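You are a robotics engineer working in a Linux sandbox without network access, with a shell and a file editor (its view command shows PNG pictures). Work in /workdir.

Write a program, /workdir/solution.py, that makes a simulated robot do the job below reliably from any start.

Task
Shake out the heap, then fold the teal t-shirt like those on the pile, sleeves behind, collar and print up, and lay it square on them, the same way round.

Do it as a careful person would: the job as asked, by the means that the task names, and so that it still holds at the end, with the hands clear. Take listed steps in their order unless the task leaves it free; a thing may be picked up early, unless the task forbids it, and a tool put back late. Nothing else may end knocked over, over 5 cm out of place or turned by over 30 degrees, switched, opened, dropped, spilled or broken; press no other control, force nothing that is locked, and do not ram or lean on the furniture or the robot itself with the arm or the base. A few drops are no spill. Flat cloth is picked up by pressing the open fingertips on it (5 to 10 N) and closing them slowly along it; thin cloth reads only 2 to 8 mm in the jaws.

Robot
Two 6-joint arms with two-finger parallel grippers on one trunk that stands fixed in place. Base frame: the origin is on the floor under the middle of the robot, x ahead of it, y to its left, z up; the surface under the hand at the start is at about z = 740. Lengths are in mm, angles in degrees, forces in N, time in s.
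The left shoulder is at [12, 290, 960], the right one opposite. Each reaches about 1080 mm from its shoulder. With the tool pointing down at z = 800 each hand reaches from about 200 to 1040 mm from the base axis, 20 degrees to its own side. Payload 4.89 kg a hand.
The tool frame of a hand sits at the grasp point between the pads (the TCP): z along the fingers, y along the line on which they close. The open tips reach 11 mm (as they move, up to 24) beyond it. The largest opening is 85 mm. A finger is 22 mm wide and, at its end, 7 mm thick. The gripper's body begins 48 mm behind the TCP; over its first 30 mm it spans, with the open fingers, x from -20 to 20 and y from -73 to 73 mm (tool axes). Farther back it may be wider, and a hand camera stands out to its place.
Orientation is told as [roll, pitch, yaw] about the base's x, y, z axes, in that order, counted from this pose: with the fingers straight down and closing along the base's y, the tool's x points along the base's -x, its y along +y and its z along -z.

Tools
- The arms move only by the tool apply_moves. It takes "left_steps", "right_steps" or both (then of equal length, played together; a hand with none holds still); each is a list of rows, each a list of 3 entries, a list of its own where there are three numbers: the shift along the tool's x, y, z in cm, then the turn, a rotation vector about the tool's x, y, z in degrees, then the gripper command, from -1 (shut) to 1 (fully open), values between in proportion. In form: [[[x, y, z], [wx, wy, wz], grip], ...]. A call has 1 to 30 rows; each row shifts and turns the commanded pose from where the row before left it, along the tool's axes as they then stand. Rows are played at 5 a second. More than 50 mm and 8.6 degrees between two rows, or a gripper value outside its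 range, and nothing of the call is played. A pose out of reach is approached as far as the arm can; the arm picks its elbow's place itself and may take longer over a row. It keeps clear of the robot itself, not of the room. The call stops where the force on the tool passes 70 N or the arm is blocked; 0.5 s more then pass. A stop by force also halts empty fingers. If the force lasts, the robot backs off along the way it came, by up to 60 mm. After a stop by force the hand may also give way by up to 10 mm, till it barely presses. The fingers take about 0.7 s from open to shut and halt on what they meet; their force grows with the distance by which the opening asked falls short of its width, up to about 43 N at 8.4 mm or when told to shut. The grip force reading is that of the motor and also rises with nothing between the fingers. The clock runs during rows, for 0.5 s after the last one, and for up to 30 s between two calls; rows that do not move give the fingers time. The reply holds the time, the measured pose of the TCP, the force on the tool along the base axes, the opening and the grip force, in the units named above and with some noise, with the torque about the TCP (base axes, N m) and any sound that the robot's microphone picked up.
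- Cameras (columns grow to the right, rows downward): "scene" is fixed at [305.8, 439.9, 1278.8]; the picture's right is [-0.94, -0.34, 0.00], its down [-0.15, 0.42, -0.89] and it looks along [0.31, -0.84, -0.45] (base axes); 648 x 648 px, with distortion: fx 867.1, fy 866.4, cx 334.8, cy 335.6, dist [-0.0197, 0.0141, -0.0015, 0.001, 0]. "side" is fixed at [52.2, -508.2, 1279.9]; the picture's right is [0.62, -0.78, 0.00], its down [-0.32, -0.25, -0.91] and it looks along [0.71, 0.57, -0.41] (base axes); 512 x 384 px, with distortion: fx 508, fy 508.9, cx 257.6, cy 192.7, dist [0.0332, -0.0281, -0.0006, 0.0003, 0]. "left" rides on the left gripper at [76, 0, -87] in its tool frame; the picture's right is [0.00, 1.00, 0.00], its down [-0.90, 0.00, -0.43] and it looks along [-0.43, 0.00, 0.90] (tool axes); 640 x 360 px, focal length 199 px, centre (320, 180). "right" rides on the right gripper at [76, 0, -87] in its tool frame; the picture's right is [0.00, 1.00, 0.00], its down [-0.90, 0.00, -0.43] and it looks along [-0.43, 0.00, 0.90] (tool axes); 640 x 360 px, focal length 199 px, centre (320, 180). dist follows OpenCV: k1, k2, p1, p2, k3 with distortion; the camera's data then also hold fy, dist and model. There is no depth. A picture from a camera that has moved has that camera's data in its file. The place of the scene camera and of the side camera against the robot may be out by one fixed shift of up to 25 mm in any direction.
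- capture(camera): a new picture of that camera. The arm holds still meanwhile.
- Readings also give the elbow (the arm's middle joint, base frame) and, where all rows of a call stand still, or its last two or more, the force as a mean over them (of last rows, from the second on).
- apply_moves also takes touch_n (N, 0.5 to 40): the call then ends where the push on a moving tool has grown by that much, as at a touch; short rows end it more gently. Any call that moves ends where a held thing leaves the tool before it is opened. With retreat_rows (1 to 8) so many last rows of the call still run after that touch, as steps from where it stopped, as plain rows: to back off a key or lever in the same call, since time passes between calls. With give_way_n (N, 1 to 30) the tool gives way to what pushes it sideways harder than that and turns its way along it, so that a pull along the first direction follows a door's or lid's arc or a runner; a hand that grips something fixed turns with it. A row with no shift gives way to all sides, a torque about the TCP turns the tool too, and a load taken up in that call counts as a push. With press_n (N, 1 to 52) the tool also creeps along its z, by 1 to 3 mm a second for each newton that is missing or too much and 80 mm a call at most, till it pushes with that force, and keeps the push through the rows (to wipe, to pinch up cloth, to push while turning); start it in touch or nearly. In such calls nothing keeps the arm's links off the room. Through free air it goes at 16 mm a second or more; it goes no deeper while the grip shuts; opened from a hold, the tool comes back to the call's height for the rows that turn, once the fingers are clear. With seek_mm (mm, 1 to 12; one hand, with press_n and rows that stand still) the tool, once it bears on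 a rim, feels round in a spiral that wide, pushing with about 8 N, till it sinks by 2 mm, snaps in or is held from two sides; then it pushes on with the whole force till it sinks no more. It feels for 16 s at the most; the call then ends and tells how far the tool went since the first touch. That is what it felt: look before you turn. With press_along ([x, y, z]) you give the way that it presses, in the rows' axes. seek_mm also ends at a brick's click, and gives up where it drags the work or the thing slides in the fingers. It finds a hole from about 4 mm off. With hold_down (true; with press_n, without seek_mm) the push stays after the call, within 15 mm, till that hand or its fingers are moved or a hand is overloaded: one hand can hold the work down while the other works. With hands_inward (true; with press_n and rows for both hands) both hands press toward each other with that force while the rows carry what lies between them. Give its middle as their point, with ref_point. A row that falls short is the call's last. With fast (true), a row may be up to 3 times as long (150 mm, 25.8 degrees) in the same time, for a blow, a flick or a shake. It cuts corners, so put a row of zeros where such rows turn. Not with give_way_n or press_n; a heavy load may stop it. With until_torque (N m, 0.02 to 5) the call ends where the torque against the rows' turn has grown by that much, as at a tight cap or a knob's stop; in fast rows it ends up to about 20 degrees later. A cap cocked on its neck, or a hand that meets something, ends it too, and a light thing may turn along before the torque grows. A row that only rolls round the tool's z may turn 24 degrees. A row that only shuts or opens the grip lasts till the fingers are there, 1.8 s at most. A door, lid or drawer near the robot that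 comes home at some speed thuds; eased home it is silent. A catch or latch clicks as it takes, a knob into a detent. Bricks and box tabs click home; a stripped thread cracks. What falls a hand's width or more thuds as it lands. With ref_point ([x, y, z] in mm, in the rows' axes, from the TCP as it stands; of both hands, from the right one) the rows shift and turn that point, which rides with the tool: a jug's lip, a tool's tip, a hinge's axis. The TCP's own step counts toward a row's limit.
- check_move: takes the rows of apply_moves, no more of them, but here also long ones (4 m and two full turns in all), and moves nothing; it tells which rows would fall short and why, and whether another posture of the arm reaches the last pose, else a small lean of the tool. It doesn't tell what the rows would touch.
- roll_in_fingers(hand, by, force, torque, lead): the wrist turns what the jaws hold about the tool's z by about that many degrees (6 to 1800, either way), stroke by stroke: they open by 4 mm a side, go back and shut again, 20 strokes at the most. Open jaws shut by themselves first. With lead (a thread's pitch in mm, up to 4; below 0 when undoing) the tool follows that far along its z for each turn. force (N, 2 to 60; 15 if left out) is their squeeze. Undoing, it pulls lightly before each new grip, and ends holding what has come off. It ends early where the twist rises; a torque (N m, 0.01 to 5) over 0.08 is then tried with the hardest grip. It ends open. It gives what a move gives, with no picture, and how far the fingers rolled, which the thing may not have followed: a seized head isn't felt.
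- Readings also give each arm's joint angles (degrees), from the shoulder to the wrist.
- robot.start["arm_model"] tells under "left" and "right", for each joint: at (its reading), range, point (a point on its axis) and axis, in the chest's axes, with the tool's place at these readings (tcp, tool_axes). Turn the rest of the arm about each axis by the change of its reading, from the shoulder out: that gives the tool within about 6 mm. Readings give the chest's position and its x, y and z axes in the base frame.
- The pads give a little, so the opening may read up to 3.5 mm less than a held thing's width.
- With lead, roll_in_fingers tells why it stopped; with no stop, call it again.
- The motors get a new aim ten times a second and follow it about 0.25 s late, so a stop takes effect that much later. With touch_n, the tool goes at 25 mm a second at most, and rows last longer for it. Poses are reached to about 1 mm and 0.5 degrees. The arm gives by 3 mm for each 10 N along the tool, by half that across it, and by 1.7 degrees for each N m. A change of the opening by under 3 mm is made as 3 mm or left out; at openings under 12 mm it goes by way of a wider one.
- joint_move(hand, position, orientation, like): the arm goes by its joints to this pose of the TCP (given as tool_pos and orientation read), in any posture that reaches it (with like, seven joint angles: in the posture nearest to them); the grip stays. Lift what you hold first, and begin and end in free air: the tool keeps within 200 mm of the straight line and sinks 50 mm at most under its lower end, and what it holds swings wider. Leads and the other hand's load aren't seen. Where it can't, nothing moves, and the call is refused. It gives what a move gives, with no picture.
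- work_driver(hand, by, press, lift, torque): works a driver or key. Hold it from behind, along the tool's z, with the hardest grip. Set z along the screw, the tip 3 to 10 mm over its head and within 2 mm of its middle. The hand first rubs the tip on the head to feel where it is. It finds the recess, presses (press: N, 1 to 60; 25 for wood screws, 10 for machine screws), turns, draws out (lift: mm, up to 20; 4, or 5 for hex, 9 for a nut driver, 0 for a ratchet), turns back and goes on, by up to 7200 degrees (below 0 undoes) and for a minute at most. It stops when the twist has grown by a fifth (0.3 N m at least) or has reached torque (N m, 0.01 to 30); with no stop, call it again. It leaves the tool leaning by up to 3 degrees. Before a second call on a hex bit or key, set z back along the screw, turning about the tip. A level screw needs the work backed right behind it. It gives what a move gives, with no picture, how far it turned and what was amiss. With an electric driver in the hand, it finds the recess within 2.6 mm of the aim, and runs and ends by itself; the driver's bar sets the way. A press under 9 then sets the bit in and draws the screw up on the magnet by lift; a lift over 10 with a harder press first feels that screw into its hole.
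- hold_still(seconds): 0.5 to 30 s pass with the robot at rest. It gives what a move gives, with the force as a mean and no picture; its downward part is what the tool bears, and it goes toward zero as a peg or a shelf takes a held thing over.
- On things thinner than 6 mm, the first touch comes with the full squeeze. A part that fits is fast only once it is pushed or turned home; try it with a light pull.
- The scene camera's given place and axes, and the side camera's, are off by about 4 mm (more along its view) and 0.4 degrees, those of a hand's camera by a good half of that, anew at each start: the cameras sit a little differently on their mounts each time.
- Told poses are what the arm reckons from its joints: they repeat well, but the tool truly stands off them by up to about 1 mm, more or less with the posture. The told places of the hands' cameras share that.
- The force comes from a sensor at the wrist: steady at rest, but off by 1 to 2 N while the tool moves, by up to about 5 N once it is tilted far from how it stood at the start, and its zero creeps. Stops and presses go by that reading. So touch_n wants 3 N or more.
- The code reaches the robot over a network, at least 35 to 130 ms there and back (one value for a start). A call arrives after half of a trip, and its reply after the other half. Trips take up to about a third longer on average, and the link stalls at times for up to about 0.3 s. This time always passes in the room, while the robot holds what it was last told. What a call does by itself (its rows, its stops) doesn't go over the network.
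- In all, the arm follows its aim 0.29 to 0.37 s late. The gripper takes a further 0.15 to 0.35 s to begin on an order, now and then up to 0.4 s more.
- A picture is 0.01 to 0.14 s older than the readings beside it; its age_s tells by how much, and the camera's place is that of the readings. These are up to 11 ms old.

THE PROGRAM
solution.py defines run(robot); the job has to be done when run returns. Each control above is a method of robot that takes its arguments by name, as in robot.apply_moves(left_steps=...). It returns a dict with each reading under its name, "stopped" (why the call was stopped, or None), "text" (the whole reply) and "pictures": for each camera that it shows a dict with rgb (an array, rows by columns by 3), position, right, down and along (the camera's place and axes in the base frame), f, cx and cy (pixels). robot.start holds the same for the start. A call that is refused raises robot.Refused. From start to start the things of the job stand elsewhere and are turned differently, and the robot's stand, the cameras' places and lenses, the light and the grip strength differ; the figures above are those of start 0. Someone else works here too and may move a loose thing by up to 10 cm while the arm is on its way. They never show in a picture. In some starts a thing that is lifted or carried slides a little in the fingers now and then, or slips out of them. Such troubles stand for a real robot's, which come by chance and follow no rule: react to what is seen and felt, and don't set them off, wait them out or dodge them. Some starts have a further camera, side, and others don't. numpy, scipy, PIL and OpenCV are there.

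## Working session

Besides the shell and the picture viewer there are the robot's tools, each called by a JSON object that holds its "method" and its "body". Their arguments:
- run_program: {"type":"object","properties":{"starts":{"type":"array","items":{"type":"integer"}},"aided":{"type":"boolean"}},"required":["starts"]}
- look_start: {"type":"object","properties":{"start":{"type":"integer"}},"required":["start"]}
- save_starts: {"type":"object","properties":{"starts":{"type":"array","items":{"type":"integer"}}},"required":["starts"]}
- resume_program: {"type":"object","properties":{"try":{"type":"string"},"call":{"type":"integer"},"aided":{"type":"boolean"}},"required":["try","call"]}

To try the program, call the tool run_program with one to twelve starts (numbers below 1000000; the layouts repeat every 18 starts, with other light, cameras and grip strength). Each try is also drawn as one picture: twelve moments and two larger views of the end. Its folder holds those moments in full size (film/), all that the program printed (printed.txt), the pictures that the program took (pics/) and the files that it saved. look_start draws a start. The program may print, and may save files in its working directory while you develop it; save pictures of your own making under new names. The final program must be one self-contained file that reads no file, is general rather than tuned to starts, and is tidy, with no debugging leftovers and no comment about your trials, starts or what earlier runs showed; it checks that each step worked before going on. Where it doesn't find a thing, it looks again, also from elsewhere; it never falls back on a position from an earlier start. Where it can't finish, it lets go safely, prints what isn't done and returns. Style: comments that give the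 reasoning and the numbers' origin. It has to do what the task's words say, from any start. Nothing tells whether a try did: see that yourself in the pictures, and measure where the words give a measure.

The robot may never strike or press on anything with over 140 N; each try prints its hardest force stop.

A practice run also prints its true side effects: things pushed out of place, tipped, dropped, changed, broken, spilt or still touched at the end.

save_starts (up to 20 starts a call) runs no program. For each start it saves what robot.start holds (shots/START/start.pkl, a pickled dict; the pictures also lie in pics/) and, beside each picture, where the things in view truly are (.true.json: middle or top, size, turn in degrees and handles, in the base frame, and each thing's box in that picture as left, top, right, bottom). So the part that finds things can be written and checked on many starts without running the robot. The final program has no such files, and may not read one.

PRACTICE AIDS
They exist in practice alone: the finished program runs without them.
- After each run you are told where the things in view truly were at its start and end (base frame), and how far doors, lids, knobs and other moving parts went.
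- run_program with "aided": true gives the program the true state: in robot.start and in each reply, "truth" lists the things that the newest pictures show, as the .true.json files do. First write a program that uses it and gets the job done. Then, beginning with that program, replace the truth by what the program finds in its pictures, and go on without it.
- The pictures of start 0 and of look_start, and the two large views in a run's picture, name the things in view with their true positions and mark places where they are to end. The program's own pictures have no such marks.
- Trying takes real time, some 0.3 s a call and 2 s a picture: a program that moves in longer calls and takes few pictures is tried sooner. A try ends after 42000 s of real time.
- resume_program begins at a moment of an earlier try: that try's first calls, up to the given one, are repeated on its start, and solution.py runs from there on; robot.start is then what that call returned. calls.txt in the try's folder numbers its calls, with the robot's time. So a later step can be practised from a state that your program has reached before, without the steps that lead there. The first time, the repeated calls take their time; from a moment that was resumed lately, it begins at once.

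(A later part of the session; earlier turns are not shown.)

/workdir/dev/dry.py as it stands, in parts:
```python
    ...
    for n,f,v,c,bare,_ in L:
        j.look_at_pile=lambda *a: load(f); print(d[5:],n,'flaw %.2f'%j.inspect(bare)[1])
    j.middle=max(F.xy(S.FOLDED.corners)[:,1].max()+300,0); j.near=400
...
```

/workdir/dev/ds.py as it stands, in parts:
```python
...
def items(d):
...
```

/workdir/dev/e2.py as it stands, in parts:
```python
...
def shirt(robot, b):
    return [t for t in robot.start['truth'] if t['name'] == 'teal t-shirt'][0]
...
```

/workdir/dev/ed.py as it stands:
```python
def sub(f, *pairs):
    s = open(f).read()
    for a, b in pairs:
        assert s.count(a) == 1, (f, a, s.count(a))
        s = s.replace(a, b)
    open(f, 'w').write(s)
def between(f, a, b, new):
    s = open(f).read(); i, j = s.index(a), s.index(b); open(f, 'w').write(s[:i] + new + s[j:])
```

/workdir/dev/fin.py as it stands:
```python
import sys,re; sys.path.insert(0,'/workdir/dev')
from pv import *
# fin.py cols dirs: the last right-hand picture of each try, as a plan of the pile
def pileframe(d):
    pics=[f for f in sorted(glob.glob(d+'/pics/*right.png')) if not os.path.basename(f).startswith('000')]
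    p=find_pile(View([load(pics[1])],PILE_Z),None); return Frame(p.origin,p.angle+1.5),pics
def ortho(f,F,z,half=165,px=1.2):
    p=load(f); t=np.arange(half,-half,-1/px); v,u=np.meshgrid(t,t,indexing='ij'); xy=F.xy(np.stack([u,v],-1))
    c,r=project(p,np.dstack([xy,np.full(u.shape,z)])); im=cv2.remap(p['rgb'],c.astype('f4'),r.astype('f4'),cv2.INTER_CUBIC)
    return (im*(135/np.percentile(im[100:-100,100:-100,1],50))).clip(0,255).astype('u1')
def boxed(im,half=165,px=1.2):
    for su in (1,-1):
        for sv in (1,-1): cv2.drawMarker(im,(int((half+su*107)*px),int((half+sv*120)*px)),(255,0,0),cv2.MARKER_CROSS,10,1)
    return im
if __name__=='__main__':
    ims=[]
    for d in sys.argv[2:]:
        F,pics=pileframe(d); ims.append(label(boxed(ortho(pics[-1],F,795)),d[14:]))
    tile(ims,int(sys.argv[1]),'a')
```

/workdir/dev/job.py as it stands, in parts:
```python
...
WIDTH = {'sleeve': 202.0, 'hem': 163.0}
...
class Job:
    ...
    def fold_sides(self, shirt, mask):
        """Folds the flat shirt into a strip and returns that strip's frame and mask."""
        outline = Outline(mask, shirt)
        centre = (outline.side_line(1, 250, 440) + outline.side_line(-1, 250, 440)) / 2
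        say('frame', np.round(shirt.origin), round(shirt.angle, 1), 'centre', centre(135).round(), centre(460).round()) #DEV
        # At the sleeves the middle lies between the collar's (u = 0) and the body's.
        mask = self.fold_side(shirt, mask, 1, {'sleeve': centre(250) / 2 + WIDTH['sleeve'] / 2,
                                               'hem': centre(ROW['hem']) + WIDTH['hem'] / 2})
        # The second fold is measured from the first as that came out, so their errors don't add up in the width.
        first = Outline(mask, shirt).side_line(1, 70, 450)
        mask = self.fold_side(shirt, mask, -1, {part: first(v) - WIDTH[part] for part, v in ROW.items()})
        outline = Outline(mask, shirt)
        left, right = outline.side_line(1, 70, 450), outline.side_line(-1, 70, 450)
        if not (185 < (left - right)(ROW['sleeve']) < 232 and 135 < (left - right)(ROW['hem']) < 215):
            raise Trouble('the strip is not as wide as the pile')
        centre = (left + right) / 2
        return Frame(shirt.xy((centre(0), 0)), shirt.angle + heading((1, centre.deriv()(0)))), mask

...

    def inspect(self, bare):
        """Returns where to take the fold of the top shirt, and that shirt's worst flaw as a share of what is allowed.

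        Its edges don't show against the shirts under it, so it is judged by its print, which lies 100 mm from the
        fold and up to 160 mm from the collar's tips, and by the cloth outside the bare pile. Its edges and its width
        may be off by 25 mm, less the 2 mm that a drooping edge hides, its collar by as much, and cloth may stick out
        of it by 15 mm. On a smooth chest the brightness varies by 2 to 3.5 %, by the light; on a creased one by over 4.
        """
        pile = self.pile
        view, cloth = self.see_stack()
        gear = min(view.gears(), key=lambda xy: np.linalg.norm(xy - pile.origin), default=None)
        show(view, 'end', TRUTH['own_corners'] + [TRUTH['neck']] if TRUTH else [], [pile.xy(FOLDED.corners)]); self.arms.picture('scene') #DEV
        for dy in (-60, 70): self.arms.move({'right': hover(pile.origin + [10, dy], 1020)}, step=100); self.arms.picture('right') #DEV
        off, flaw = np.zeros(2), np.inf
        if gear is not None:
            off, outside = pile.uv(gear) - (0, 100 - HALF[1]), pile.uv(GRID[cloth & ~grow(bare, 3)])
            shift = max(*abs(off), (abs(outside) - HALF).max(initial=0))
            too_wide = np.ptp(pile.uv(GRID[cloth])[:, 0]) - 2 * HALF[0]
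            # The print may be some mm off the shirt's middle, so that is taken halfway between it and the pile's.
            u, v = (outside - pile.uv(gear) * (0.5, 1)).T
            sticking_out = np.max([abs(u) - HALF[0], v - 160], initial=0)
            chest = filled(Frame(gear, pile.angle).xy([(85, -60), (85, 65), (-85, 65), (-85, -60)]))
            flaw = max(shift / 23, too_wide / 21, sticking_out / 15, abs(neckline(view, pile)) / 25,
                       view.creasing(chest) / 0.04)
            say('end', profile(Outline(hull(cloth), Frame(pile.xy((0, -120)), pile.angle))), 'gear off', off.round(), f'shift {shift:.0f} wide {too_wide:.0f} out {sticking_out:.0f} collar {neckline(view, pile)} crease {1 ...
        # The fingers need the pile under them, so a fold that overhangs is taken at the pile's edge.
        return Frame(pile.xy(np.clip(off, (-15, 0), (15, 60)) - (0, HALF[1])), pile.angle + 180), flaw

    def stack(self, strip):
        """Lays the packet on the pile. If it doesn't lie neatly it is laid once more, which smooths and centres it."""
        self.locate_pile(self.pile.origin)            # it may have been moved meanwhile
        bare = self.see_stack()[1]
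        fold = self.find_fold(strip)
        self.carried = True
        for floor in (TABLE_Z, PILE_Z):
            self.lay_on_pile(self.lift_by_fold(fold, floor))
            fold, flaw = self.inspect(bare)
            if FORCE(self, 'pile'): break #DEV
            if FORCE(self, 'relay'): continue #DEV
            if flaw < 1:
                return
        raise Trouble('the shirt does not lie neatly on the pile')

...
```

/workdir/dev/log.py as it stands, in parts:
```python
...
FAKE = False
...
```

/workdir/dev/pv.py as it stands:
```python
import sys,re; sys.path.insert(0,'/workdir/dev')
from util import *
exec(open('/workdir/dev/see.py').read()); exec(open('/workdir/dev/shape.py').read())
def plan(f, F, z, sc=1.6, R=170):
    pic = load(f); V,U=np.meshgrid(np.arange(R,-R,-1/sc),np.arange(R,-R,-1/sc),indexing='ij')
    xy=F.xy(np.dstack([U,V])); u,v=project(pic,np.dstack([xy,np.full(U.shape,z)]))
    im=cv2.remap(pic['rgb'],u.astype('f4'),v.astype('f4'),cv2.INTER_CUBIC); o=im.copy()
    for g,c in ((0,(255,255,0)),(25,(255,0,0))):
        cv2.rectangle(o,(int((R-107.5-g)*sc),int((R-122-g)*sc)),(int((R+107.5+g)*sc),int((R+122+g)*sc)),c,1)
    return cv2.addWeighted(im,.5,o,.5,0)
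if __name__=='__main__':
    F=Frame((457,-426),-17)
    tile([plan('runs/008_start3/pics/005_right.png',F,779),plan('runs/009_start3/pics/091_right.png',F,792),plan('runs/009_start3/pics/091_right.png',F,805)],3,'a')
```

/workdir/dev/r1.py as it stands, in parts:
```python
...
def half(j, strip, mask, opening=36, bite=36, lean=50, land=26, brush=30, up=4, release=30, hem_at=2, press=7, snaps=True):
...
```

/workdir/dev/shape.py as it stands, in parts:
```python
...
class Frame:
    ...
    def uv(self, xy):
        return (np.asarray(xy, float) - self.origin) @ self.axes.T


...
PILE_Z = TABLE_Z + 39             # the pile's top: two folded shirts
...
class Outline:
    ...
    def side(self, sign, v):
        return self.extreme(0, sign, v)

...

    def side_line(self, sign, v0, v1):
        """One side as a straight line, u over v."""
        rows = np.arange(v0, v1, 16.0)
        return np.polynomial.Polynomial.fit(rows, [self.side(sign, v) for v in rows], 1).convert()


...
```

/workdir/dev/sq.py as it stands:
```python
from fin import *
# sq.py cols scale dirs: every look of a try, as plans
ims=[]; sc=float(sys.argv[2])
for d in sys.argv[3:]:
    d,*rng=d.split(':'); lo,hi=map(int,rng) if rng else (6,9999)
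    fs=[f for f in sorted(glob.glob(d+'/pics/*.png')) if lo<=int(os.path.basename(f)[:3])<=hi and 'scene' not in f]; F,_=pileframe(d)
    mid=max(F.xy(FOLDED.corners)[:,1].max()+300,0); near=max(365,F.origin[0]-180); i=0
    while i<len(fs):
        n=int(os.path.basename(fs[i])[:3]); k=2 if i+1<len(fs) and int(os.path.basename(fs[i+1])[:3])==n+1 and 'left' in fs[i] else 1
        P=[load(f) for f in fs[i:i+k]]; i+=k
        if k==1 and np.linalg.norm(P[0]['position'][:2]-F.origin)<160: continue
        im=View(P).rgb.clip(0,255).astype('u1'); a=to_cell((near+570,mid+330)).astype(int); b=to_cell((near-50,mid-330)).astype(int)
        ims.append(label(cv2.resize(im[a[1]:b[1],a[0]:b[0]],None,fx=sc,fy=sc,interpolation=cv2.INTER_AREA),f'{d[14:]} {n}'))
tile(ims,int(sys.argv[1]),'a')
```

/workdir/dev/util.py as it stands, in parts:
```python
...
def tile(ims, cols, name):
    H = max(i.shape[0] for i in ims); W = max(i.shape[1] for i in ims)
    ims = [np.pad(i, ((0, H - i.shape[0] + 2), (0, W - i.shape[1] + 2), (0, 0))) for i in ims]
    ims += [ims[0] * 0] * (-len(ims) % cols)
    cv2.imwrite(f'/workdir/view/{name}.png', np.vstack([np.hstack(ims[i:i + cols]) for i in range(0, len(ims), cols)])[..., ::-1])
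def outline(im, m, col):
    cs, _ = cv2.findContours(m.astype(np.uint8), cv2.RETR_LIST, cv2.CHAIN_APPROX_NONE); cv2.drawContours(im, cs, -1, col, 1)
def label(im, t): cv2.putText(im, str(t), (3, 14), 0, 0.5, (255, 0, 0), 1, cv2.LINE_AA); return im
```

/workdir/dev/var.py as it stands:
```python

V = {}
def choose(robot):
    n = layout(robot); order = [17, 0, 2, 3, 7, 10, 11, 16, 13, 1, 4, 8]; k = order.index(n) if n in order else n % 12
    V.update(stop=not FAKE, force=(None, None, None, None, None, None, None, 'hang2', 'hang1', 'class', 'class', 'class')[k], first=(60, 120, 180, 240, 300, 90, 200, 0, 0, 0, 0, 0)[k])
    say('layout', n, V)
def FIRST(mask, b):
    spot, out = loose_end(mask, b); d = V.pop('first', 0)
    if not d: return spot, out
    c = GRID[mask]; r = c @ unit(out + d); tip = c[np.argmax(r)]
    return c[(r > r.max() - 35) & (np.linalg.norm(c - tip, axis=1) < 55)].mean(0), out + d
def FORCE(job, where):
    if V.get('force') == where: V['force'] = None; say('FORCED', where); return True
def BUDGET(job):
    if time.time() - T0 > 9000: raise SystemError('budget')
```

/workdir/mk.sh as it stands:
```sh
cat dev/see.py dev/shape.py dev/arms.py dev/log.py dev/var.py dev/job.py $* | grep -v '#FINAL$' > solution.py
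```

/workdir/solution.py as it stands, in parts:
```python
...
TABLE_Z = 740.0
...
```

```bash
cd /workdir/dev; cp job.py bak4/job_032.py; cp shape.py bak4/shape_032.py; python3 - <<'E'
from ed import *
sub('shape.py',('''    def side_line(self, sign, v0, v1):''','''    def collar(self):
        """The u midway between the two tips of a flat shirt's collar, which stand out some 55 mm to each side."""
        halves = [self.uv[abs(self.uv[:, 0] - u) < 28] for u in (55, -55)]
        return float(np.mean([half[half[:, 1] < half[:, 1].min() + 4, 0].mean() for half in halves]))

    def side_line(self, sign, v0, v1):'''))
sub('job.py',
("        # At the sleeves the middle lies between the collar's (u = 0) and the body's.\n","        # The body may lie a little askew under the collar, so at the sleeves it is the collar that sets the middle.\n"),
("{'sleeve': centre(250) / 2 + WIDTH['sleeve'] / 2,","{'sleeve': outline.collar() + WIDTH['sleeve'] / 2,"),
("    def inspect(self, bare):","    def inspect(self, bare, creasing):"),
("""its collar by as much, and cloth may stick out
        of it by 15 mm. On a smooth chest the brightness varies by 2 to 3.5 %, by the light; on a creased one by over 4.
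""","""its collar by as much, and cloth may stick out
        of it by 15 mm. The brightness of its chest may vary by the share creasing.
"""),
("view.creasing(chest) / 0.04)","view.creasing(chest) / creasing)"),
("""        for floor in (TABLE_Z, PILE_Z):
""","""        # On a smooth chest the brightness varies by 2 to 3.5 %, by the light, and on a creased one by over 4.5 %.
        # The soft waves between are worth a second lay, but not unfolding the shirt.
        for floor, creasing in ((TABLE_Z, 0.035), (PILE_Z, 0.045)):
"""),
("self.inspect(bare)\n","self.inspect(bare, creasing)\n"))
sub('dry.py',("j.inspect(bare)","j.inspect(bare,.035)"))
sub('var.py',("stop=not FAKE","stop=False"))
E
cd ..; python3 dev/dry.py runs/032_* | grep flaw | tr '\n' ';'; echo; sh mk.sh; python3 dev/fake3.py 3 2>&1 | grep -v "^  \[" | cut -c1-150 | head -16; sh final.sh; python3 dev/lint.py; cp solution.py dev/final_033.py; diff dev/final_032.py solution.py
```

```text
032_start199 102 flaw 0.60;032_start200 103 flaw 0.62;032_start202 102 flaw 0.72;032_start203 103 flaw 0.65;032_start205 101 flaw 0.51;032_start206 361 flaw 1.14;032_start208 101 flaw 0.96;032_start210 103 flaw 0.48;032_start212 103 flaw 0.82;032_start213 101 flaw 0.72;032_start214 102 flaw 0.61;032_start215 101 flaw 0.56;
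Mishap: the shirt does not lie neatly on the pile.
Not done: the shirt is nowhere to be seen.
layout 3 {'stop': False, 'force': None, 'first': 240}
near 365
pile [ 457. -426.] -17.9 0.98 truth None None middle 2
strip length 478.95260439980046
free [276.  37.] -9 cover 0.78 spill 0.00 collar:0.0/0.0 shoulder:0.0/0.0 sleeve:0.5/0.5 side:1.0/1.0 hem:1.0/1.0 print 0.0 known False hem (-9, 176) 
free [387.   2.] 0 cover 1.00 spill 0.00 collar:1.0/1.0 shoulder:1.0/1.0 sleeve:0.9/0.9 side:1.0/1.0 hem:1.0/1.0 print 0.0 known True hem (0, 176) las
frame [387.   2.] 0.0 centre -1.0 0.0
side 1 edges {'sleeve': 260, 'hem': 176} lines {'sleeve': 99, 'hem': 82} ['sleeve', 'hem'] L[162, 260, 224, 178, 178, 176] R[-162, -260, -224, -178, -
side 1 edges {'sleeve': 104, 'hem': 86} lines {'sleeve': 99, 'hem': 82} [] L[106, 104, 102, 94, 92, 88] R[-160, -260, -224, -178, -178, -176] ends[[17
side -1 edges {'sleeve': -260, 'hem': -176} lines {'sleeve': -98, 'hem': -76} ['sleeve', 'hem'] L[106, 104, 102, 94, 92, 88] R[-160, -260, -224, -178,
side -1 edges {'sleeve': -104, 'hem': -86} lines {'sleeve': -98, 'hem': -76} [] L[106, 104, 102, 94, 92, 88] R[-106, -104, -102, -94, -92, -86] ends[[
pile [ 457. -426.] -17.8 0.98 truth None None middle 2
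packet L[106, 106, 106, None, None, None] R[-106, -106, -106, None, None, None] ends[[13, 13, 13, 13, 13], [243, 243, 243, 243, 243]] top None neck 
end L[97, 96, 94, None, None, None] R[-96, -99, -101, None, None, None] ends[[11, 9, 7, 7, 7], [220, 221, 221, 218, 216]] top None neck  gear off [  4
1066 lines
279a280,284
>     def collar(self):
>         """The u midway between the two tips of a flat shirt's collar, which stand out some 55 mm to each side."""
>         halves = [self.uv[abs(self.uv[:, 0] - u) < 28] for u in (55, -55)]
>         return float(np.mean([half[half[:, 1] < half[:, 1].min() + 4, 0].mean() for half in halves]))
> 
899,900c904,905
<         # At the sleeves the middle lies between the collar's (u = 0) and the body's.
<         mask = self.fold_side(shirt, mask, 1, {'sleeve': centre(250) / 2 + WIDTH['sleeve'] / 2,
---
>         # The body may lie a little askew under the collar, so at the sleeves it is the collar that sets the middle.
>         mask = self.fold_side(shirt, mask, 1, {'sleeve': outline.collar() + WIDTH['sleeve'] / 2,
983c988
<     def inspect(self, bare):
---
>     def inspect(self, bare, creasing):
989c994
<         of it by 15 mm. On a smooth chest the brightness varies by 2 to 3.5 %, by the light; on a creased one by over 4.
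---
>         of it by 15 mm. The brightness of its chest may vary by the share creasing.
1004c1009
<                        view.creasing(chest) / 0.04)
---
>                        view.creasing(chest) / creasing)
1014c1019,1021
<         for floor in (TABLE_Z, PILE_Z):
---
>         # On a smooth chest the brightness varies by 2 to 3.5 %, by the light, and on a creased one by over 4.5 %.
>         # The soft waves between are worth a second lay, but not unfolding the shirt.
>         for floor, creasing in ((TABLE_Z, 0.035), (PILE_Z, 0.045)):
1016c1023
<             fold, flaw = self.inspect(bare)
---
>             fold, flaw = self.inspect(bare, creasing)
```

{"method": "run_program", "body": {"starts": [216,219,220,221,222,224,225,226,227,229,231,233]}}

```text
start 216: the program ran to its end; ended at 169 s after 80 calls; force stops 0; side effects: none; picture: runs/033_start216/film.png
truly, at the start (base frame, mm): teal t-shirt middle [637.0, -92.0, 775.0], its own corners (two of the hem, then the upper outer ends) [[684.0, -137.0, 741.0], [620.0, -110.0, 741.0], [603.0, 9.0, 741.0], [662.0, -54.0, 741.0]], the middle of its top edge [651.0, -68.0, 816.0], 17% lying open; folded teal t-shirt middle [506.0, -430.0, 771.0], turned -80.0 degrees; folded teal t-shirt middle [517.0, -418.0, 750.0], turned -83.0 degrees
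truly, at the end (base frame, mm): teal t-shirt middle [501.0, -428.0, 797.0], its own corners (two of the hem, then the upper outer ends) [[602.0, -365.0, 791.0], [610.0, -462.0, 800.0], [536.0, -502.0, 792.0], [524.0, -362.0, 800.0]], the middle of its top edge [615.0, -407.0, 784.0], 27% lying open; folded teal t-shirt middle [506.0, -430.0, 771.0], turned -80.0 degrees; folded teal t-shirt middle [517.0, -418.0, 750.0], turned -83.0 degrees
Done: the shirt lies folded on the pile.

start 219: the program ran to its end; ended at 161 s after 80 calls; force stops 0; side effects: none; picture: runs/033_start219/film.png
truly, at the start (base frame, mm): teal t-shirt middle [527.0, -72.0, 775.0], its own corners (two of the hem, then the upper outer ends) [[565.0, -125.0, 741.0], [507.0, -86.0, 741.0], [512.0, 34.0, 741.0], [558.0, -39.0, 741.0]], the middle of its top edge [544.0, -51.0, 816.0], 17% lying open; folded teal t-shirt middle [457.0, -426.0, 771.0], turned -107.0 degrees; folded teal t-shirt middle [466.0, -426.0, 750.0], turned -110.0 degrees
truly, at the end (base frame, mm): teal t-shirt middle [446.0, -418.0, 795.0], its own corners (two of the hem, then the upper outer ends) [[569.0, -415.0, 793.0], [537.0, -503.0, 788.0], [461.0, -483.0, 791.0], [499.0, -370.0, 793.0]], the middle of its top edge [565.0, -448.0, 789.0], 26% lying open; folded teal t-shirt middle [457.0, -426.0, 771.0], turned -107.0 degrees; folded teal t-shirt middle [466.0, -426.0, 750.0], turned -110.0 degrees
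Done: the shirt lies folded on the pile.

start 220: the program ran to its end; ended at 163 s after 80 calls; force stops 0; side effects: none; picture: runs/033_start220/film.png
truly, at the start (base frame, mm): teal t-shirt middle [745.0, -224.0, 775.0], its own corners (two of the hem, then the upper outer ends) [[771.0, -284.0, 741.0], [723.0, -234.0, 741.0], [753.0, -118.0, 741.0], [783.0, -199.0, 741.0]], the middle of its top edge [766.0, -208.0, 816.0], 17% lying open; folded teal t-shirt middle [663.0, -522.0, 771.0], turned -80.0 degrees; folded teal t-shirt middle [675.0, -510.0, 750.0], turned -82.0 degrees
truly, at the end (base frame, mm): teal t-shirt middle [662.0, -517.0, 794.0], its own corners (two of the hem, then the upper outer ends) [[758.0, -455.0, 792.0], [781.0, -608.0, 785.0], [696.0, -551.0, 787.0], [691.0, -478.0, 789.0]], the middle of its top edge [782.0, -485.0, 777.0], 29% lying open; folded teal t-shirt middle [663.0, -522.0, 771.0], turned -80.0 degrees; folded teal t-shirt middle [675.0, -510.0, 750.0], turned -82.0 degrees
Done: the shirt lies folded on the pile.

start 221: the program ran to its end; ended at 147 s after 80 calls; force stops 0; side effects: none; picture: runs/033_start221/film.png
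truly, at the start (base frame, mm): teal t-shirt middle [670.0, 117.0, 775.0], its own corners (two of the hem, then the upper outer ends) [[703.0, 61.0, 741.0], [649.0, 104.0, 741.0], [665.0, 223.0, 741.0], [705.0, 147.0, 741.0]], the middle of its top edge [689.0, 136.0, 816.0], 17% lying open; folded teal t-shirt middle [617.0, -282.0, 771.0], turned -91.0 degrees; folded teal t-shirt middle [625.0, -280.0, 750.0], turned -94.0 degrees
truly, at the end (base frame, mm): teal t-shirt middle [611.0, -285.0, 796.0], its own corners (two of the hem, then the upper outer ends) [[705.0, -250.0, 790.0], [714.0, -377.0, 787.0], [637.0, -345.0, 796.0], [663.0, -232.0, 798.0]], the middle of its top edge [728.0, -288.0, 783.0], 27% lying open; folded teal t-shirt middle [617.0, -282.0, 771.0], turned -91.0 degrees; folded teal t-shirt middle [625.0, -280.0, 750.0], turned -94.0 degrees
Done: the shirt lies folded on the pile.

start 222: the program ran to its end; ended at 145 s after 80 calls; force stops 0; side effects: none; picture: runs/033_start222/film.png
truly, at the start (base frame, mm): teal t-shirt middle [664.0, 0.0, 775.0], its own corners (two of the hem, then the upper outer ends) [[681.0, -63.0, 741.0], [640.0, -6.0, 741.0], [685.0, 104.0, 741.0], [704.0, 20.0, 741.0]], the middle of its top edge [687.0, 14.0, 816.0], 17% lying open; folded teal t-shirt middle [499.0, -291.0, 771.0], turned -90.0 degrees; folded teal t-shirt middle [508.0, -287.0, 750.0], turned -92.0 degrees
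truly, at the end (base frame, mm): teal t-shirt middle [496.0, -291.0, 796.0], its own corners (two of the hem, then the upper outer ends) [[594.0, -227.0, 788.0], [600.0, -357.0, 788.0], [523.0, -340.0, 792.0], [536.0, -250.0, 801.0]], the middle of its top edge [619.0, -300.0, 781.0], 28% lying open; folded teal t-shirt middle [499.0, -291.0, 771.0], turned -90.0 degrees; folded teal t-shirt middle [508.0, -287.0, 750.0], turned -92.0 degrees
Done: the shirt lies folded on the pile.

start 224: the program ran to its end; ended at 155 s after 80 calls; force stops 0; side effects: none; picture: runs/033_start224/film.png
truly, at the start (base frame, mm): teal t-shirt middle [428.0, 117.0, 775.0], its own corners (two of the hem, then the upper outer ends) [[425.0, 52.0, 741.0], [403.0, 119.0, 741.0], [481.0, 210.0, 741.0], [473.0, 124.0, 741.0]], the middle of its top edge [454.0, 123.0, 816.0], 17% lying open; folded teal t-shirt middle [438.0, -255.0, 771.0], turned -112.0 degrees; folded teal t-shirt middle [448.0, -252.0, 750.0], turned -114.0 degrees
truly, at the end (base frame, mm): teal t-shirt middle [431.0, -250.0, 796.0], its own corners (two of the hem, then the upper outer ends) [[550.0, -223.0, 784.0], [509.0, -343.0, 788.0], [441.0, -311.0, 801.0], [471.0, -215.0, 802.0]], the middle of its top edge [549.0, -292.0, 782.0], 28% lying open; folded teal t-shirt middle [438.0, -255.0, 771.0], turned -112.0 degrees; folded teal t-shirt middle [448.0, -252.0, 750.0], turned -114.0 degrees
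Done: the shirt lies folded on the pile.

start 225: the program ran to its end; ended at 164 s after 80 calls; force stops 0; side effects: none; picture: runs/033_start225/film.png
truly, at the start (base frame, mm): teal t-shirt middle [534.0, 88.0, 775.0], its own corners (two of the hem, then the upper outer ends) [[580.0, 43.0, 741.0], [517.0, 71.0, 741.0], [501.0, 190.0, 741.0], [559.0, 126.0, 741.0]], the middle of its top edge [547.0, 112.0, 816.0], 17% lying open; folded teal t-shirt middle [478.0, -337.0, 771.0], turned -73.0 degrees; folded teal t-shirt middle [487.0, -324.0, 750.0], turned -76.0 degrees
truly, at the end (base frame, mm): teal t-shirt middle [471.0, -341.0, 795.0], its own corners (two of the hem, then the upper outer ends) [[564.0, -262.0, 791.0], [588.0, -348.0, 789.0], [512.0, -383.0, 791.0], [490.0, -276.0, 797.0]], the middle of its top edge [590.0, -320.0, 784.0], 27% lying open; folded teal t-shirt middle [478.0, -337.0, 771.0], turned -73.0 degrees; folded teal t-shirt middle [487.0, -324.0, 750.0], turned -76.0 degrees
Done: the shirt lies folded on the pile.

start 226: the program ran to its end; ended at 159 s after 80 calls; force stops 0; side effects: none; picture: runs/033_start226/film.png
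truly, at the start (base frame, mm): teal t-shirt middle [585.0, 129.0, 775.0], its own corners (two of the hem, then the upper outer ends) [[629.0, 81.0, 741.0], [567.0, 112.0, 741.0], [556.0, 231.0, 741.0], [611.0, 165.0, 741.0]], the middle of its top edge [599.0, 152.0, 816.0], 17% lying open; folded teal t-shirt middle [499.0, -312.0, 771.0], turned -87.0 degrees; folded teal t-shirt middle [510.0, -305.0, 750.0], turned -89.0 degrees
truly, at the end (base frame, mm): teal t-shirt middle [494.0, -313.0, 796.0], its own corners (two of the hem, then the upper outer ends) [[602.0, -236.0, 791.0], [603.0, -344.0, 790.0], [526.0, -370.0, 791.0], [536.0, -280.0, 789.0]], the middle of its top edge [620.0, -318.0, 781.0], 27% lying open; folded teal t-shirt middle [499.0, -312.0, 771.0], turned -87.0 degrees; folded teal t-shirt middle [510.0, -305.0, 750.0], turned -89.0 degrees
Done: the shirt lies folded on the pile.

start 227: the program ran to its end; ended at 158 s after 80 calls; force stops 0; side effects: none; picture: runs/033_start227/film.png
truly, at the start (base frame, mm): teal t-shirt middle [569.0, -56.0, 775.0], its own corners (two of the hem, then the upper outer ends) [[600.0, -113.0, 741.0], [547.0, -67.0, 741.0], [566.0, 51.0, 741.0], [604.0, -27.0, 741.0]], the middle of its top edge [589.0, -37.0, 816.0], 17% lying open; folded teal t-shirt middle [478.0, -450.0, 771.0], turned -84.0 degrees; folded teal t-shirt middle [490.0, -441.0, 750.0], turned -87.0 degrees
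truly, at the end (base frame, mm): teal t-shirt middle [473.0, -445.0, 796.0], its own corners (two of the hem, then the upper outer ends) [[568.0, -385.0, 790.0], [565.0, -520.0, 793.0], [504.0, -502.0, 802.0], [485.0, -384.0, 804.0]], the middle of its top edge [599.0, -418.0, 775.0], 28% lying open; folded teal t-shirt middle [478.0, -450.0, 771.0], turned -84.0 degrees; folded teal t-shirt middle [490.0, -441.0, 750.0], turned -87.0 degrees
Done: the shirt lies folded on the pile.

start 229: the program ran to its end; ended at 154 s after 80 calls; force stops 0; side effects: none; picture: runs/033_start229/film.png
truly, at the start (base frame, mm): teal t-shirt middle [658.0, 4.0, 775.0], its own corners (two of the hem, then the upper outer ends) [[688.0, -54.0, 741.0], [636.0, -7.0, 741.0], [657.0, 110.0, 741.0], [693.0, 32.0, 741.0]], the middle of its top edge [678.0, 23.0, 816.0], 17% lying open; folded teal t-shirt middle [570.0, -289.0, 771.0], turned -74.0 degrees; folded teal t-shirt middle [579.0, -276.0, 750.0], turned -77.0 degrees
truly, at the end (base frame, mm): teal t-shirt middle [568.0, -285.0, 797.0], its own corners (two of the hem, then the upper outer ends) [[643.0, -188.0, 783.0], [673.0, -328.0, 787.0], [609.0, -340.0, 809.0], [599.0, -249.0, 786.0]], the middle of its top edge [687.0, -250.0, 775.0], 27% lying open; folded teal t-shirt middle [570.0, -289.0, 771.0], turned -74.0 degrees; folded teal t-shirt middle [579.0, -276.0, 750.0], turned -77.0 degrees
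Done: the shirt lies folded on the pile.

start 231: the program ran to its end; ended at 223 s after 106 calls; force stops 0; side effects: none; picture: runs/033_start231/film.png
truly, at the start (base frame, mm): teal t-shirt middle [529.0, -60.0, 775.0], its own corners (two of the hem, then the upper outer ends) [[560.0, -117.0, 741.0], [508.0, -71.0, 741.0], [526.0, 47.0, 741.0], [564.0, -30.0, 741.0]], the middle of its top edge [548.0, -41.0, 816.0], 17% lying open; folded teal t-shirt middle [422.0, -386.0, 771.0], turned -89.0 degrees; folded teal t-shirt middle [431.0, -382.0, 750.0], turned -91.0 degrees; spiral vase middle [983.0, 420.0, 775.0], turned 90.0 degrees; spiral vase middle [968.0, 515.0, 797.0], turned 90.0 degrees
truly, at the end (base frame, mm): teal t-shirt middle [418.0, -387.0, 797.0], its own corners (two of the hem, then the upper outer ends) [[502.0, -341.0, 790.0], [524.0, -427.0, 787.0], [489.0, -399.0, 792.0], [436.0, -378.0, 788.0]], the middle of its top edge [544.0, -381.0, 777.0], 27% lying open; folded teal t-shirt middle [422.0, -386.0, 771.0], turned -89.0 degrees; folded teal t-shirt middle [431.0, -382.0, 750.0], turned -91.0 degrees
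Done: the shirt lies folded on the pile.

start 233: the program ran to its end; ended at 162 s after 83 calls; force stops 0; side effects: none; picture: runs/033_start233/film.png
truly, at the start (base frame, mm): teal t-shirt middle [731.0, 17.0, 775.0], its own corners (two of the hem, then the upper outer ends) [[744.0, -47.0, 741.0], [707.0, 13.0, 741.0], [761.0, 119.0, 741.0], [773.0, 34.0, 741.0]], the middle of its top edge [755.0, 29.0, 816.0], 17% lying open; folded teal t-shirt middle [666.0, -290.0, 771.0], turned -82.0 degrees; folded teal t-shirt middle [678.0, -279.0, 750.0], turned -85.0 degrees
truly, at the end (base frame, mm): teal t-shirt middle [665.0, -294.0, 794.0], its own corners (two of the hem, then the upper outer ends) [[787.0, -228.0, 782.0], [797.0, -363.0, 789.0], [685.0, -348.0, 790.0], [681.0, -255.0, 790.0]], the middle of its top edge [779.0, -281.0, 797.0], 27% lying open; folded teal t-shirt middle [666.0, -290.0, 771.0], turned -82.0 degrees; folded teal t-shirt middle [678.0, -279.0, 750.0], turned -85.0 degrees
Done: the shirt lies folded on the pile.
```

```bash
cd /workdir; python3 dev/fl.py runs/033_*; python3 - <<'E'
import numpy as np
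T={216:((501,-428),(615,-407),(506,-430),-80),219:((446,-418),(565,-448),(457,-426),-107),220:((662,-517),(782,-485),(663,-522),-80),221:((611,-285),(728,-288),(617,-282),-91),222:((496,-291),(619,-300),(499,-291),-90),224:((431,-250),(549,-292),(438,-255),-112),225:((471,-341),(590,-320),(478,-337),-73),226:((494,-313),(620,-318),(499,-312),-87),227:((473,-445),(599,-418),(478,-450),-84),229:((568,-285),(687,-250),(570,-289),-74),231:((418,-387),(544,-381),(422,-386),-89),233:((665,-294),(779,-281),(666,-290),-82)}
for k,(m,n,p,a) in T.items():
    h=np.radians(a+90); A=np.array([[-np.sin(h),np.cos(h)],[np.cos(h),np.sin(h)]])
    print(k,'middle uv',(A@(np.subtract(m,p))).round(),'neck uv vs pile',(A@np.subtract(n,p)).round(),'vs packet',(A@np.subtract(n,m))[0].round())
    if k==233: print('  hem',[(A@np.subtract(q,p)).round() for q in ((787,-228),(797,-363))])
    if k==220: print('  hem',[(A@np.subtract(q,p)).round() for q in ((758,-455),(781,-608))])
E
python3 dev/sq.py 8 0.6 runs/033_start231 runs/033_start233; cp view/a.png view/b.png; python3 dev/fin.py 4 runs/033_*; cmp solution.py runs/033_start216/solution.py && echo same; ls runs/033_start233/pics | grep png | tr '\n' ' '
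```

```text
033_start216 103 off [ 3. -0.] shift 0.14 out 0.01 crease 0.61 | u 106 -104 v 112 -117 size [210. 229.]  
033_start219 104 off [ 10. -10.] shift 0.41 out 0.20 crease 0.61 | u 110 -98 v 111 -126 size [207. 238.]  
033_start220 103 off [15. 10.] shift 0.59 out 1.27 crease 1.08 | u 116 -111 v 120 -116 size [227. 235.]  
033_start221 101 off [ 9. -0.] shift 0.34 out 0.89 crease 0.94 | u 103 -112 v 108 -119 size [215. 227.]  
033_start222 102 off [-0.  5.] shift 0.19 out 0.37 crease 0.57 | u 108 -111 v 118 -119 size [219. 237.]  
033_start224 102 off [6. 1.] shift 0.33 out 0.25 crease 0.55 | u 115 -100 v 112 -121 size [215. 233.]  
033_start225 103 off [-6. -5.] shift 0.22 out 0.05 crease 0.61 | u 102 -109 v 110 -123 size [211. 233.]  
033_start226 103 off [-7.  2.] shift 0.30 out 0.67 crease 0.89 | u 110 -106 v 113 -120 size [216. 232.]  
033_start227 104 off [13.  8.] shift 0.51 out 0.66 crease 0.77 | u 115 -104 v 117 -120 size [219. 237.]  
033_start229 100 off [ 8. 12.] shift 0.47 out 0.67 crease 0.54 | u 110 -98 v 117 -116 size [208. 233.]  
033_start231 133 off [ 0. 19.] shift 0.76 out 0.95 crease 0.68 | u 105 -103 v 111 -113 size [208. 225.]  
033_start233 106 off [  4. -11.] shift 0.46 out 1.13 crease 0.73 | u 104 -112 v 124 -114 size [216. 238.]  
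216 middle uv [ 3. -5.] neck uv vs pile [  4. 111.] vs packet 1.0
219 middle uv [  4. -13.] neck uv vs pile [ 11. 110.] vs packet 6.0
220 middle uv [ 5. -0.] neck uv vs pile [ 16. 124.] vs packet 11.0
  hem [array([ 49., 105.]), array([-105.,  101.])]
221 middle uv [-3. -6.] neck uv vs pile [ -4. 111.] vs packet -1.0
222 middle uv [ 0. -3.] neck uv vs pile [ -9. 120.] vs packet -9.0
224 middle uv [ 2. -8.] neck uv vs pile [  7. 117.] vs packet 5.0
225 middle uv [-2. -8.] neck uv vs pile [-16. 112.] vs packet -15.0
226 middle uv [-1. -5.] neck uv vs pile [-12. 121.] vs packet -12.0
227 middle uv [ 5. -4.] neck uv vs pile [ 19. 124.] vs packet 14.0
229 middle uv [ 4. -1.] neck uv vs pile [  5. 123.] vs packet 1.0
231 middle uv [-1. -4.] neck uv vs pile [  3. 122.] vs packet 4.0
233 middle uv [-4. -2.] neck uv vs pile [ -7. 113.] vs packet -3.0
  hem [array([ 45., 128.]), array([-91., 120.])]
same
000_left.png 000_right.png 000_scene.png 000_side.png 002_left.png 003_right.png 005_right.png 009_right.png 020_left.png 031_left.png 032_right.png 045_left.png 046_right.png 061_left.png 062_right.png 077_left.png 078_right.png 089_right.png 091_right.png 094_left.png 095_right.png 106_right.png 
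```

View /workdir/view/a.png

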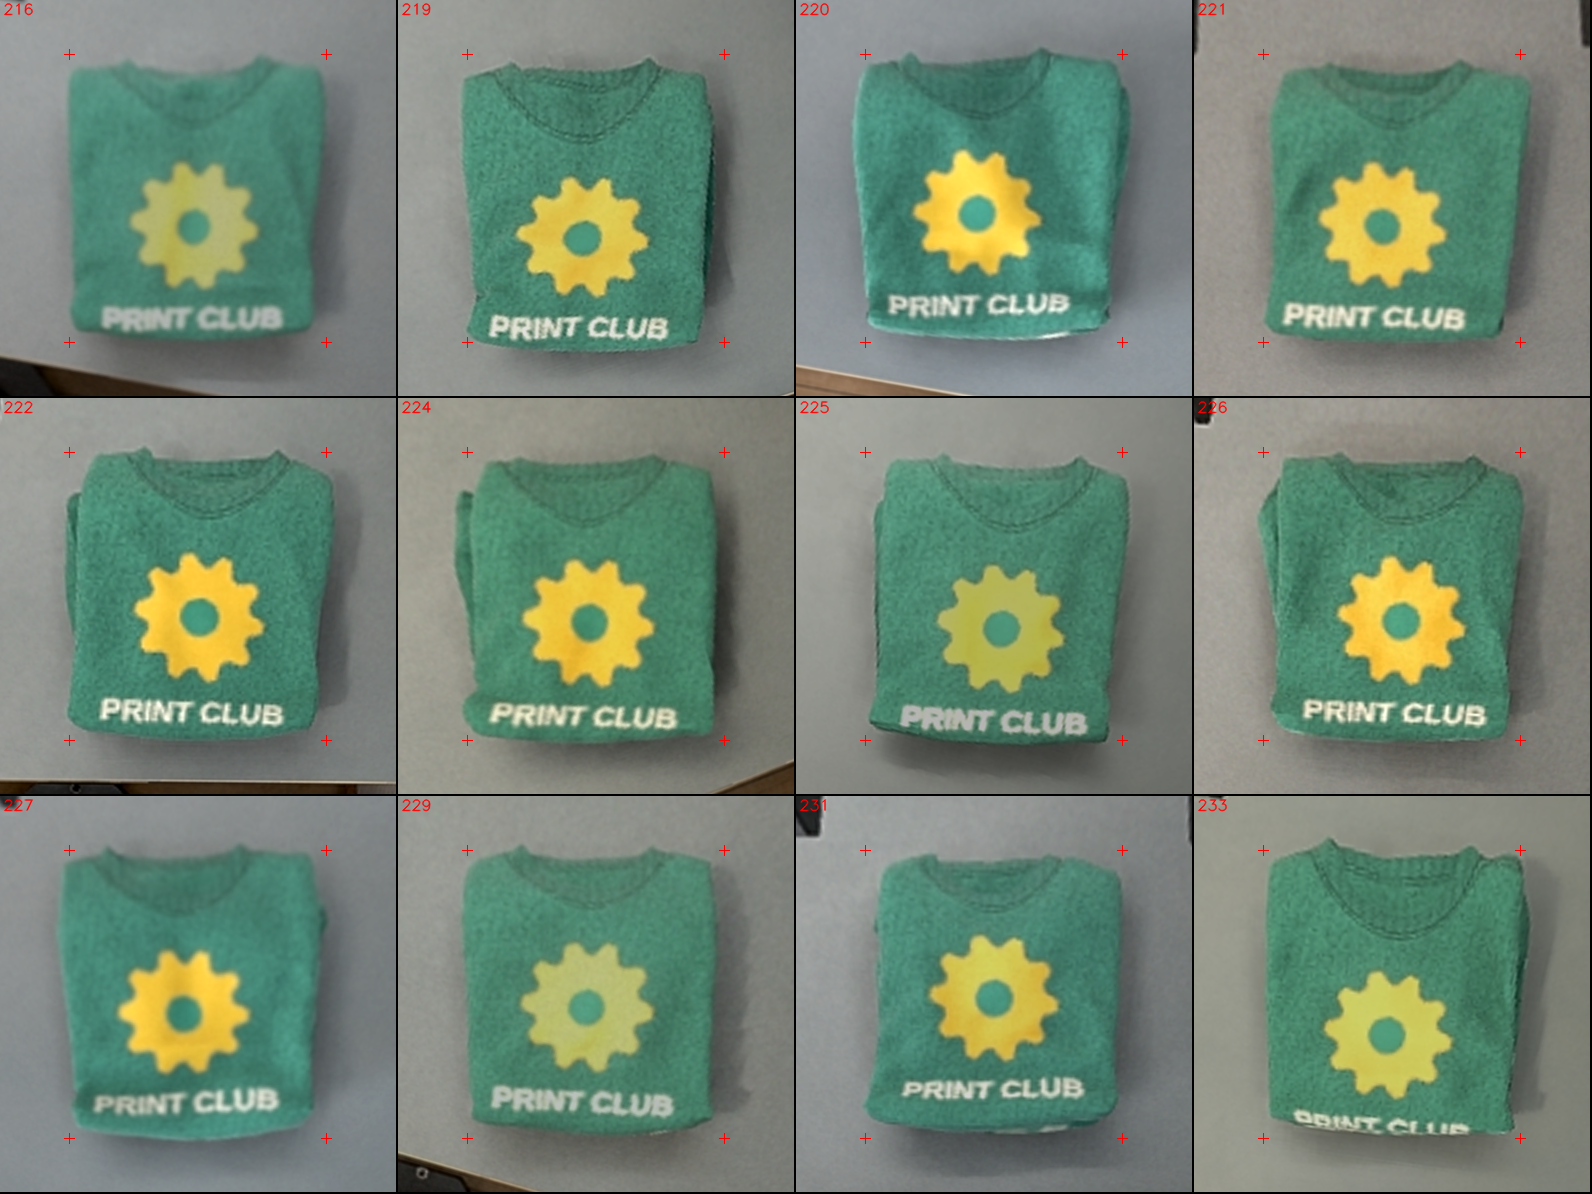

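View /workdir/view/b.png

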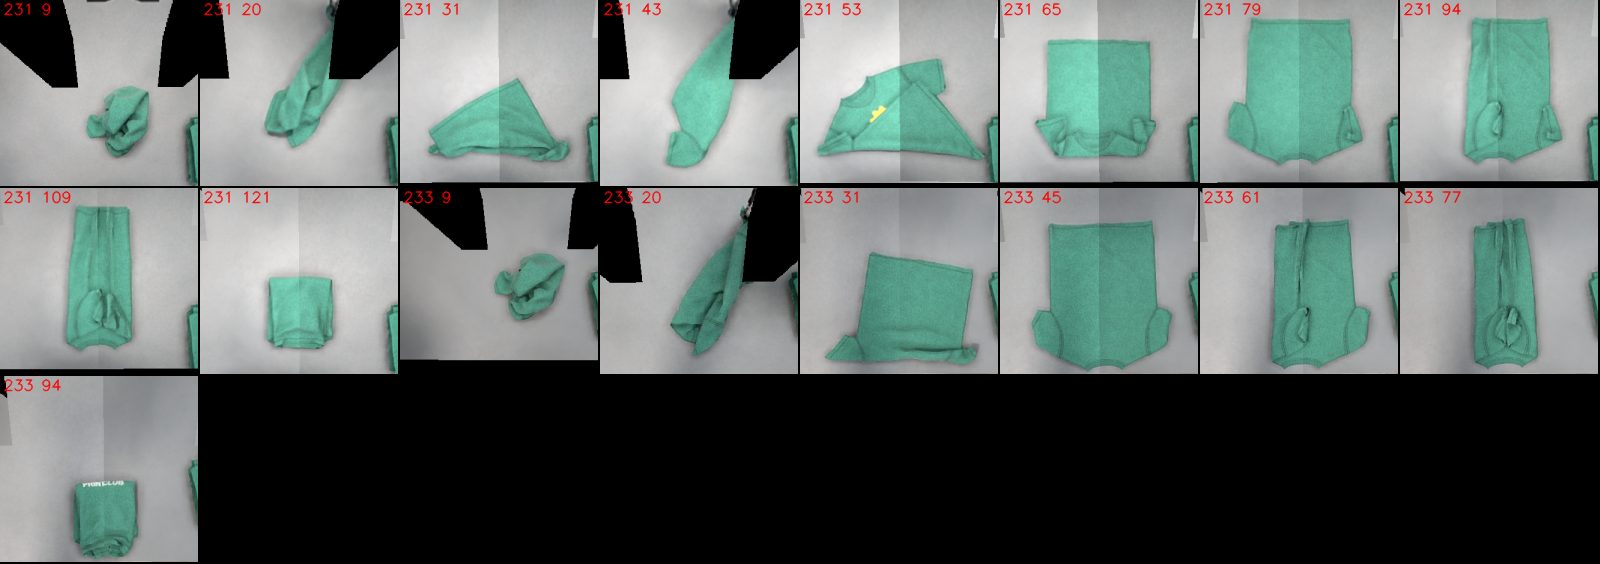

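```bash
cd /workdir; cat > dev/zz.py <<'E'
from fin import *
ims=[]
for a in sys.argv[1:]:
    d,s=a.split(':'); s=int(s); F,pics=pileframe(d); px=4
    im=ortho(pics[-1],F,790,165,px); im=np.ascontiguousarray(im if s>0 else im[:,::-1])
    for u in range(80,131,5):
        x=int((165-u)*px); cv2.line(im,(x,30*px),(x,30*px+(16 if u%10==0 else 8)),(255,0,0),1)
        if u%10==0:
            cv2.putText(im,str(u),(x-12,30*px+28),0,.35,(255,0,0))
            for y in range(45*px,200*px,40): cv2.circle(im,(x,y),1,(255,0,0),-1)
    im=np.ascontiguousarray(im[25*px:300*px,35*px:100*px]); ims.append(label(im,d[14:]+(' L' if s>0 else ' R')))
tile(ims,6,'a')
E
python3 dev/zz.py runs/033_start222:1 runs/033_start224:1 runs/033_start226:1 runs/033_start219:-1 runs/033_start220:-1 runs/033_start233:-1; python3 dev/cs.py runs/033_*
```

```text
collar u flat/one/strip, body centre, strip centre vs collar at 50 135 240 440, edges
033_start216 [   6   11    0   -1   -5   -4   -2   -6   95 -103]
033_start219 [  2  10  -3   1  -3  -1   1   5  95 -97]
033_start220 [   0    9    2    1  -11   -9   -8   -2   91 -109]
033_start221 [  -1    9   -2    1   -7   -5   -3    4   94 -104]
033_start222 [  0   5  -4   0  -1   1   2   5 100 -98]
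033_start224 [   9   19    8    0   -5   -6   -8   -9   91 -103]
033_start225 [  2   9  -4   0   3   4   7  12  99 -91]
033_start226 [  2   8  -4  -1   3   4   5   8 101 -93]
033_start227 [   7   13    0    0   -5   -4   -3    0   93 -101]
033_start229 [   2    8    0    0   -5   -5   -4   -3   96 -105]
033_start231 [   4    9    1   -3   -4   -6   -6  -13  100 -112]
033_start233 [   2   12    1    0   -3   -4   -6    1   98 -106]
[   2.9   10.2   -0.4   -0.2   -3.5   -2.9   -2.     0.2   96.  -101.8] [2.8 3.3 3.2 0.8 3.8 3.9 4.7 6.9 3.4 6. ]
```

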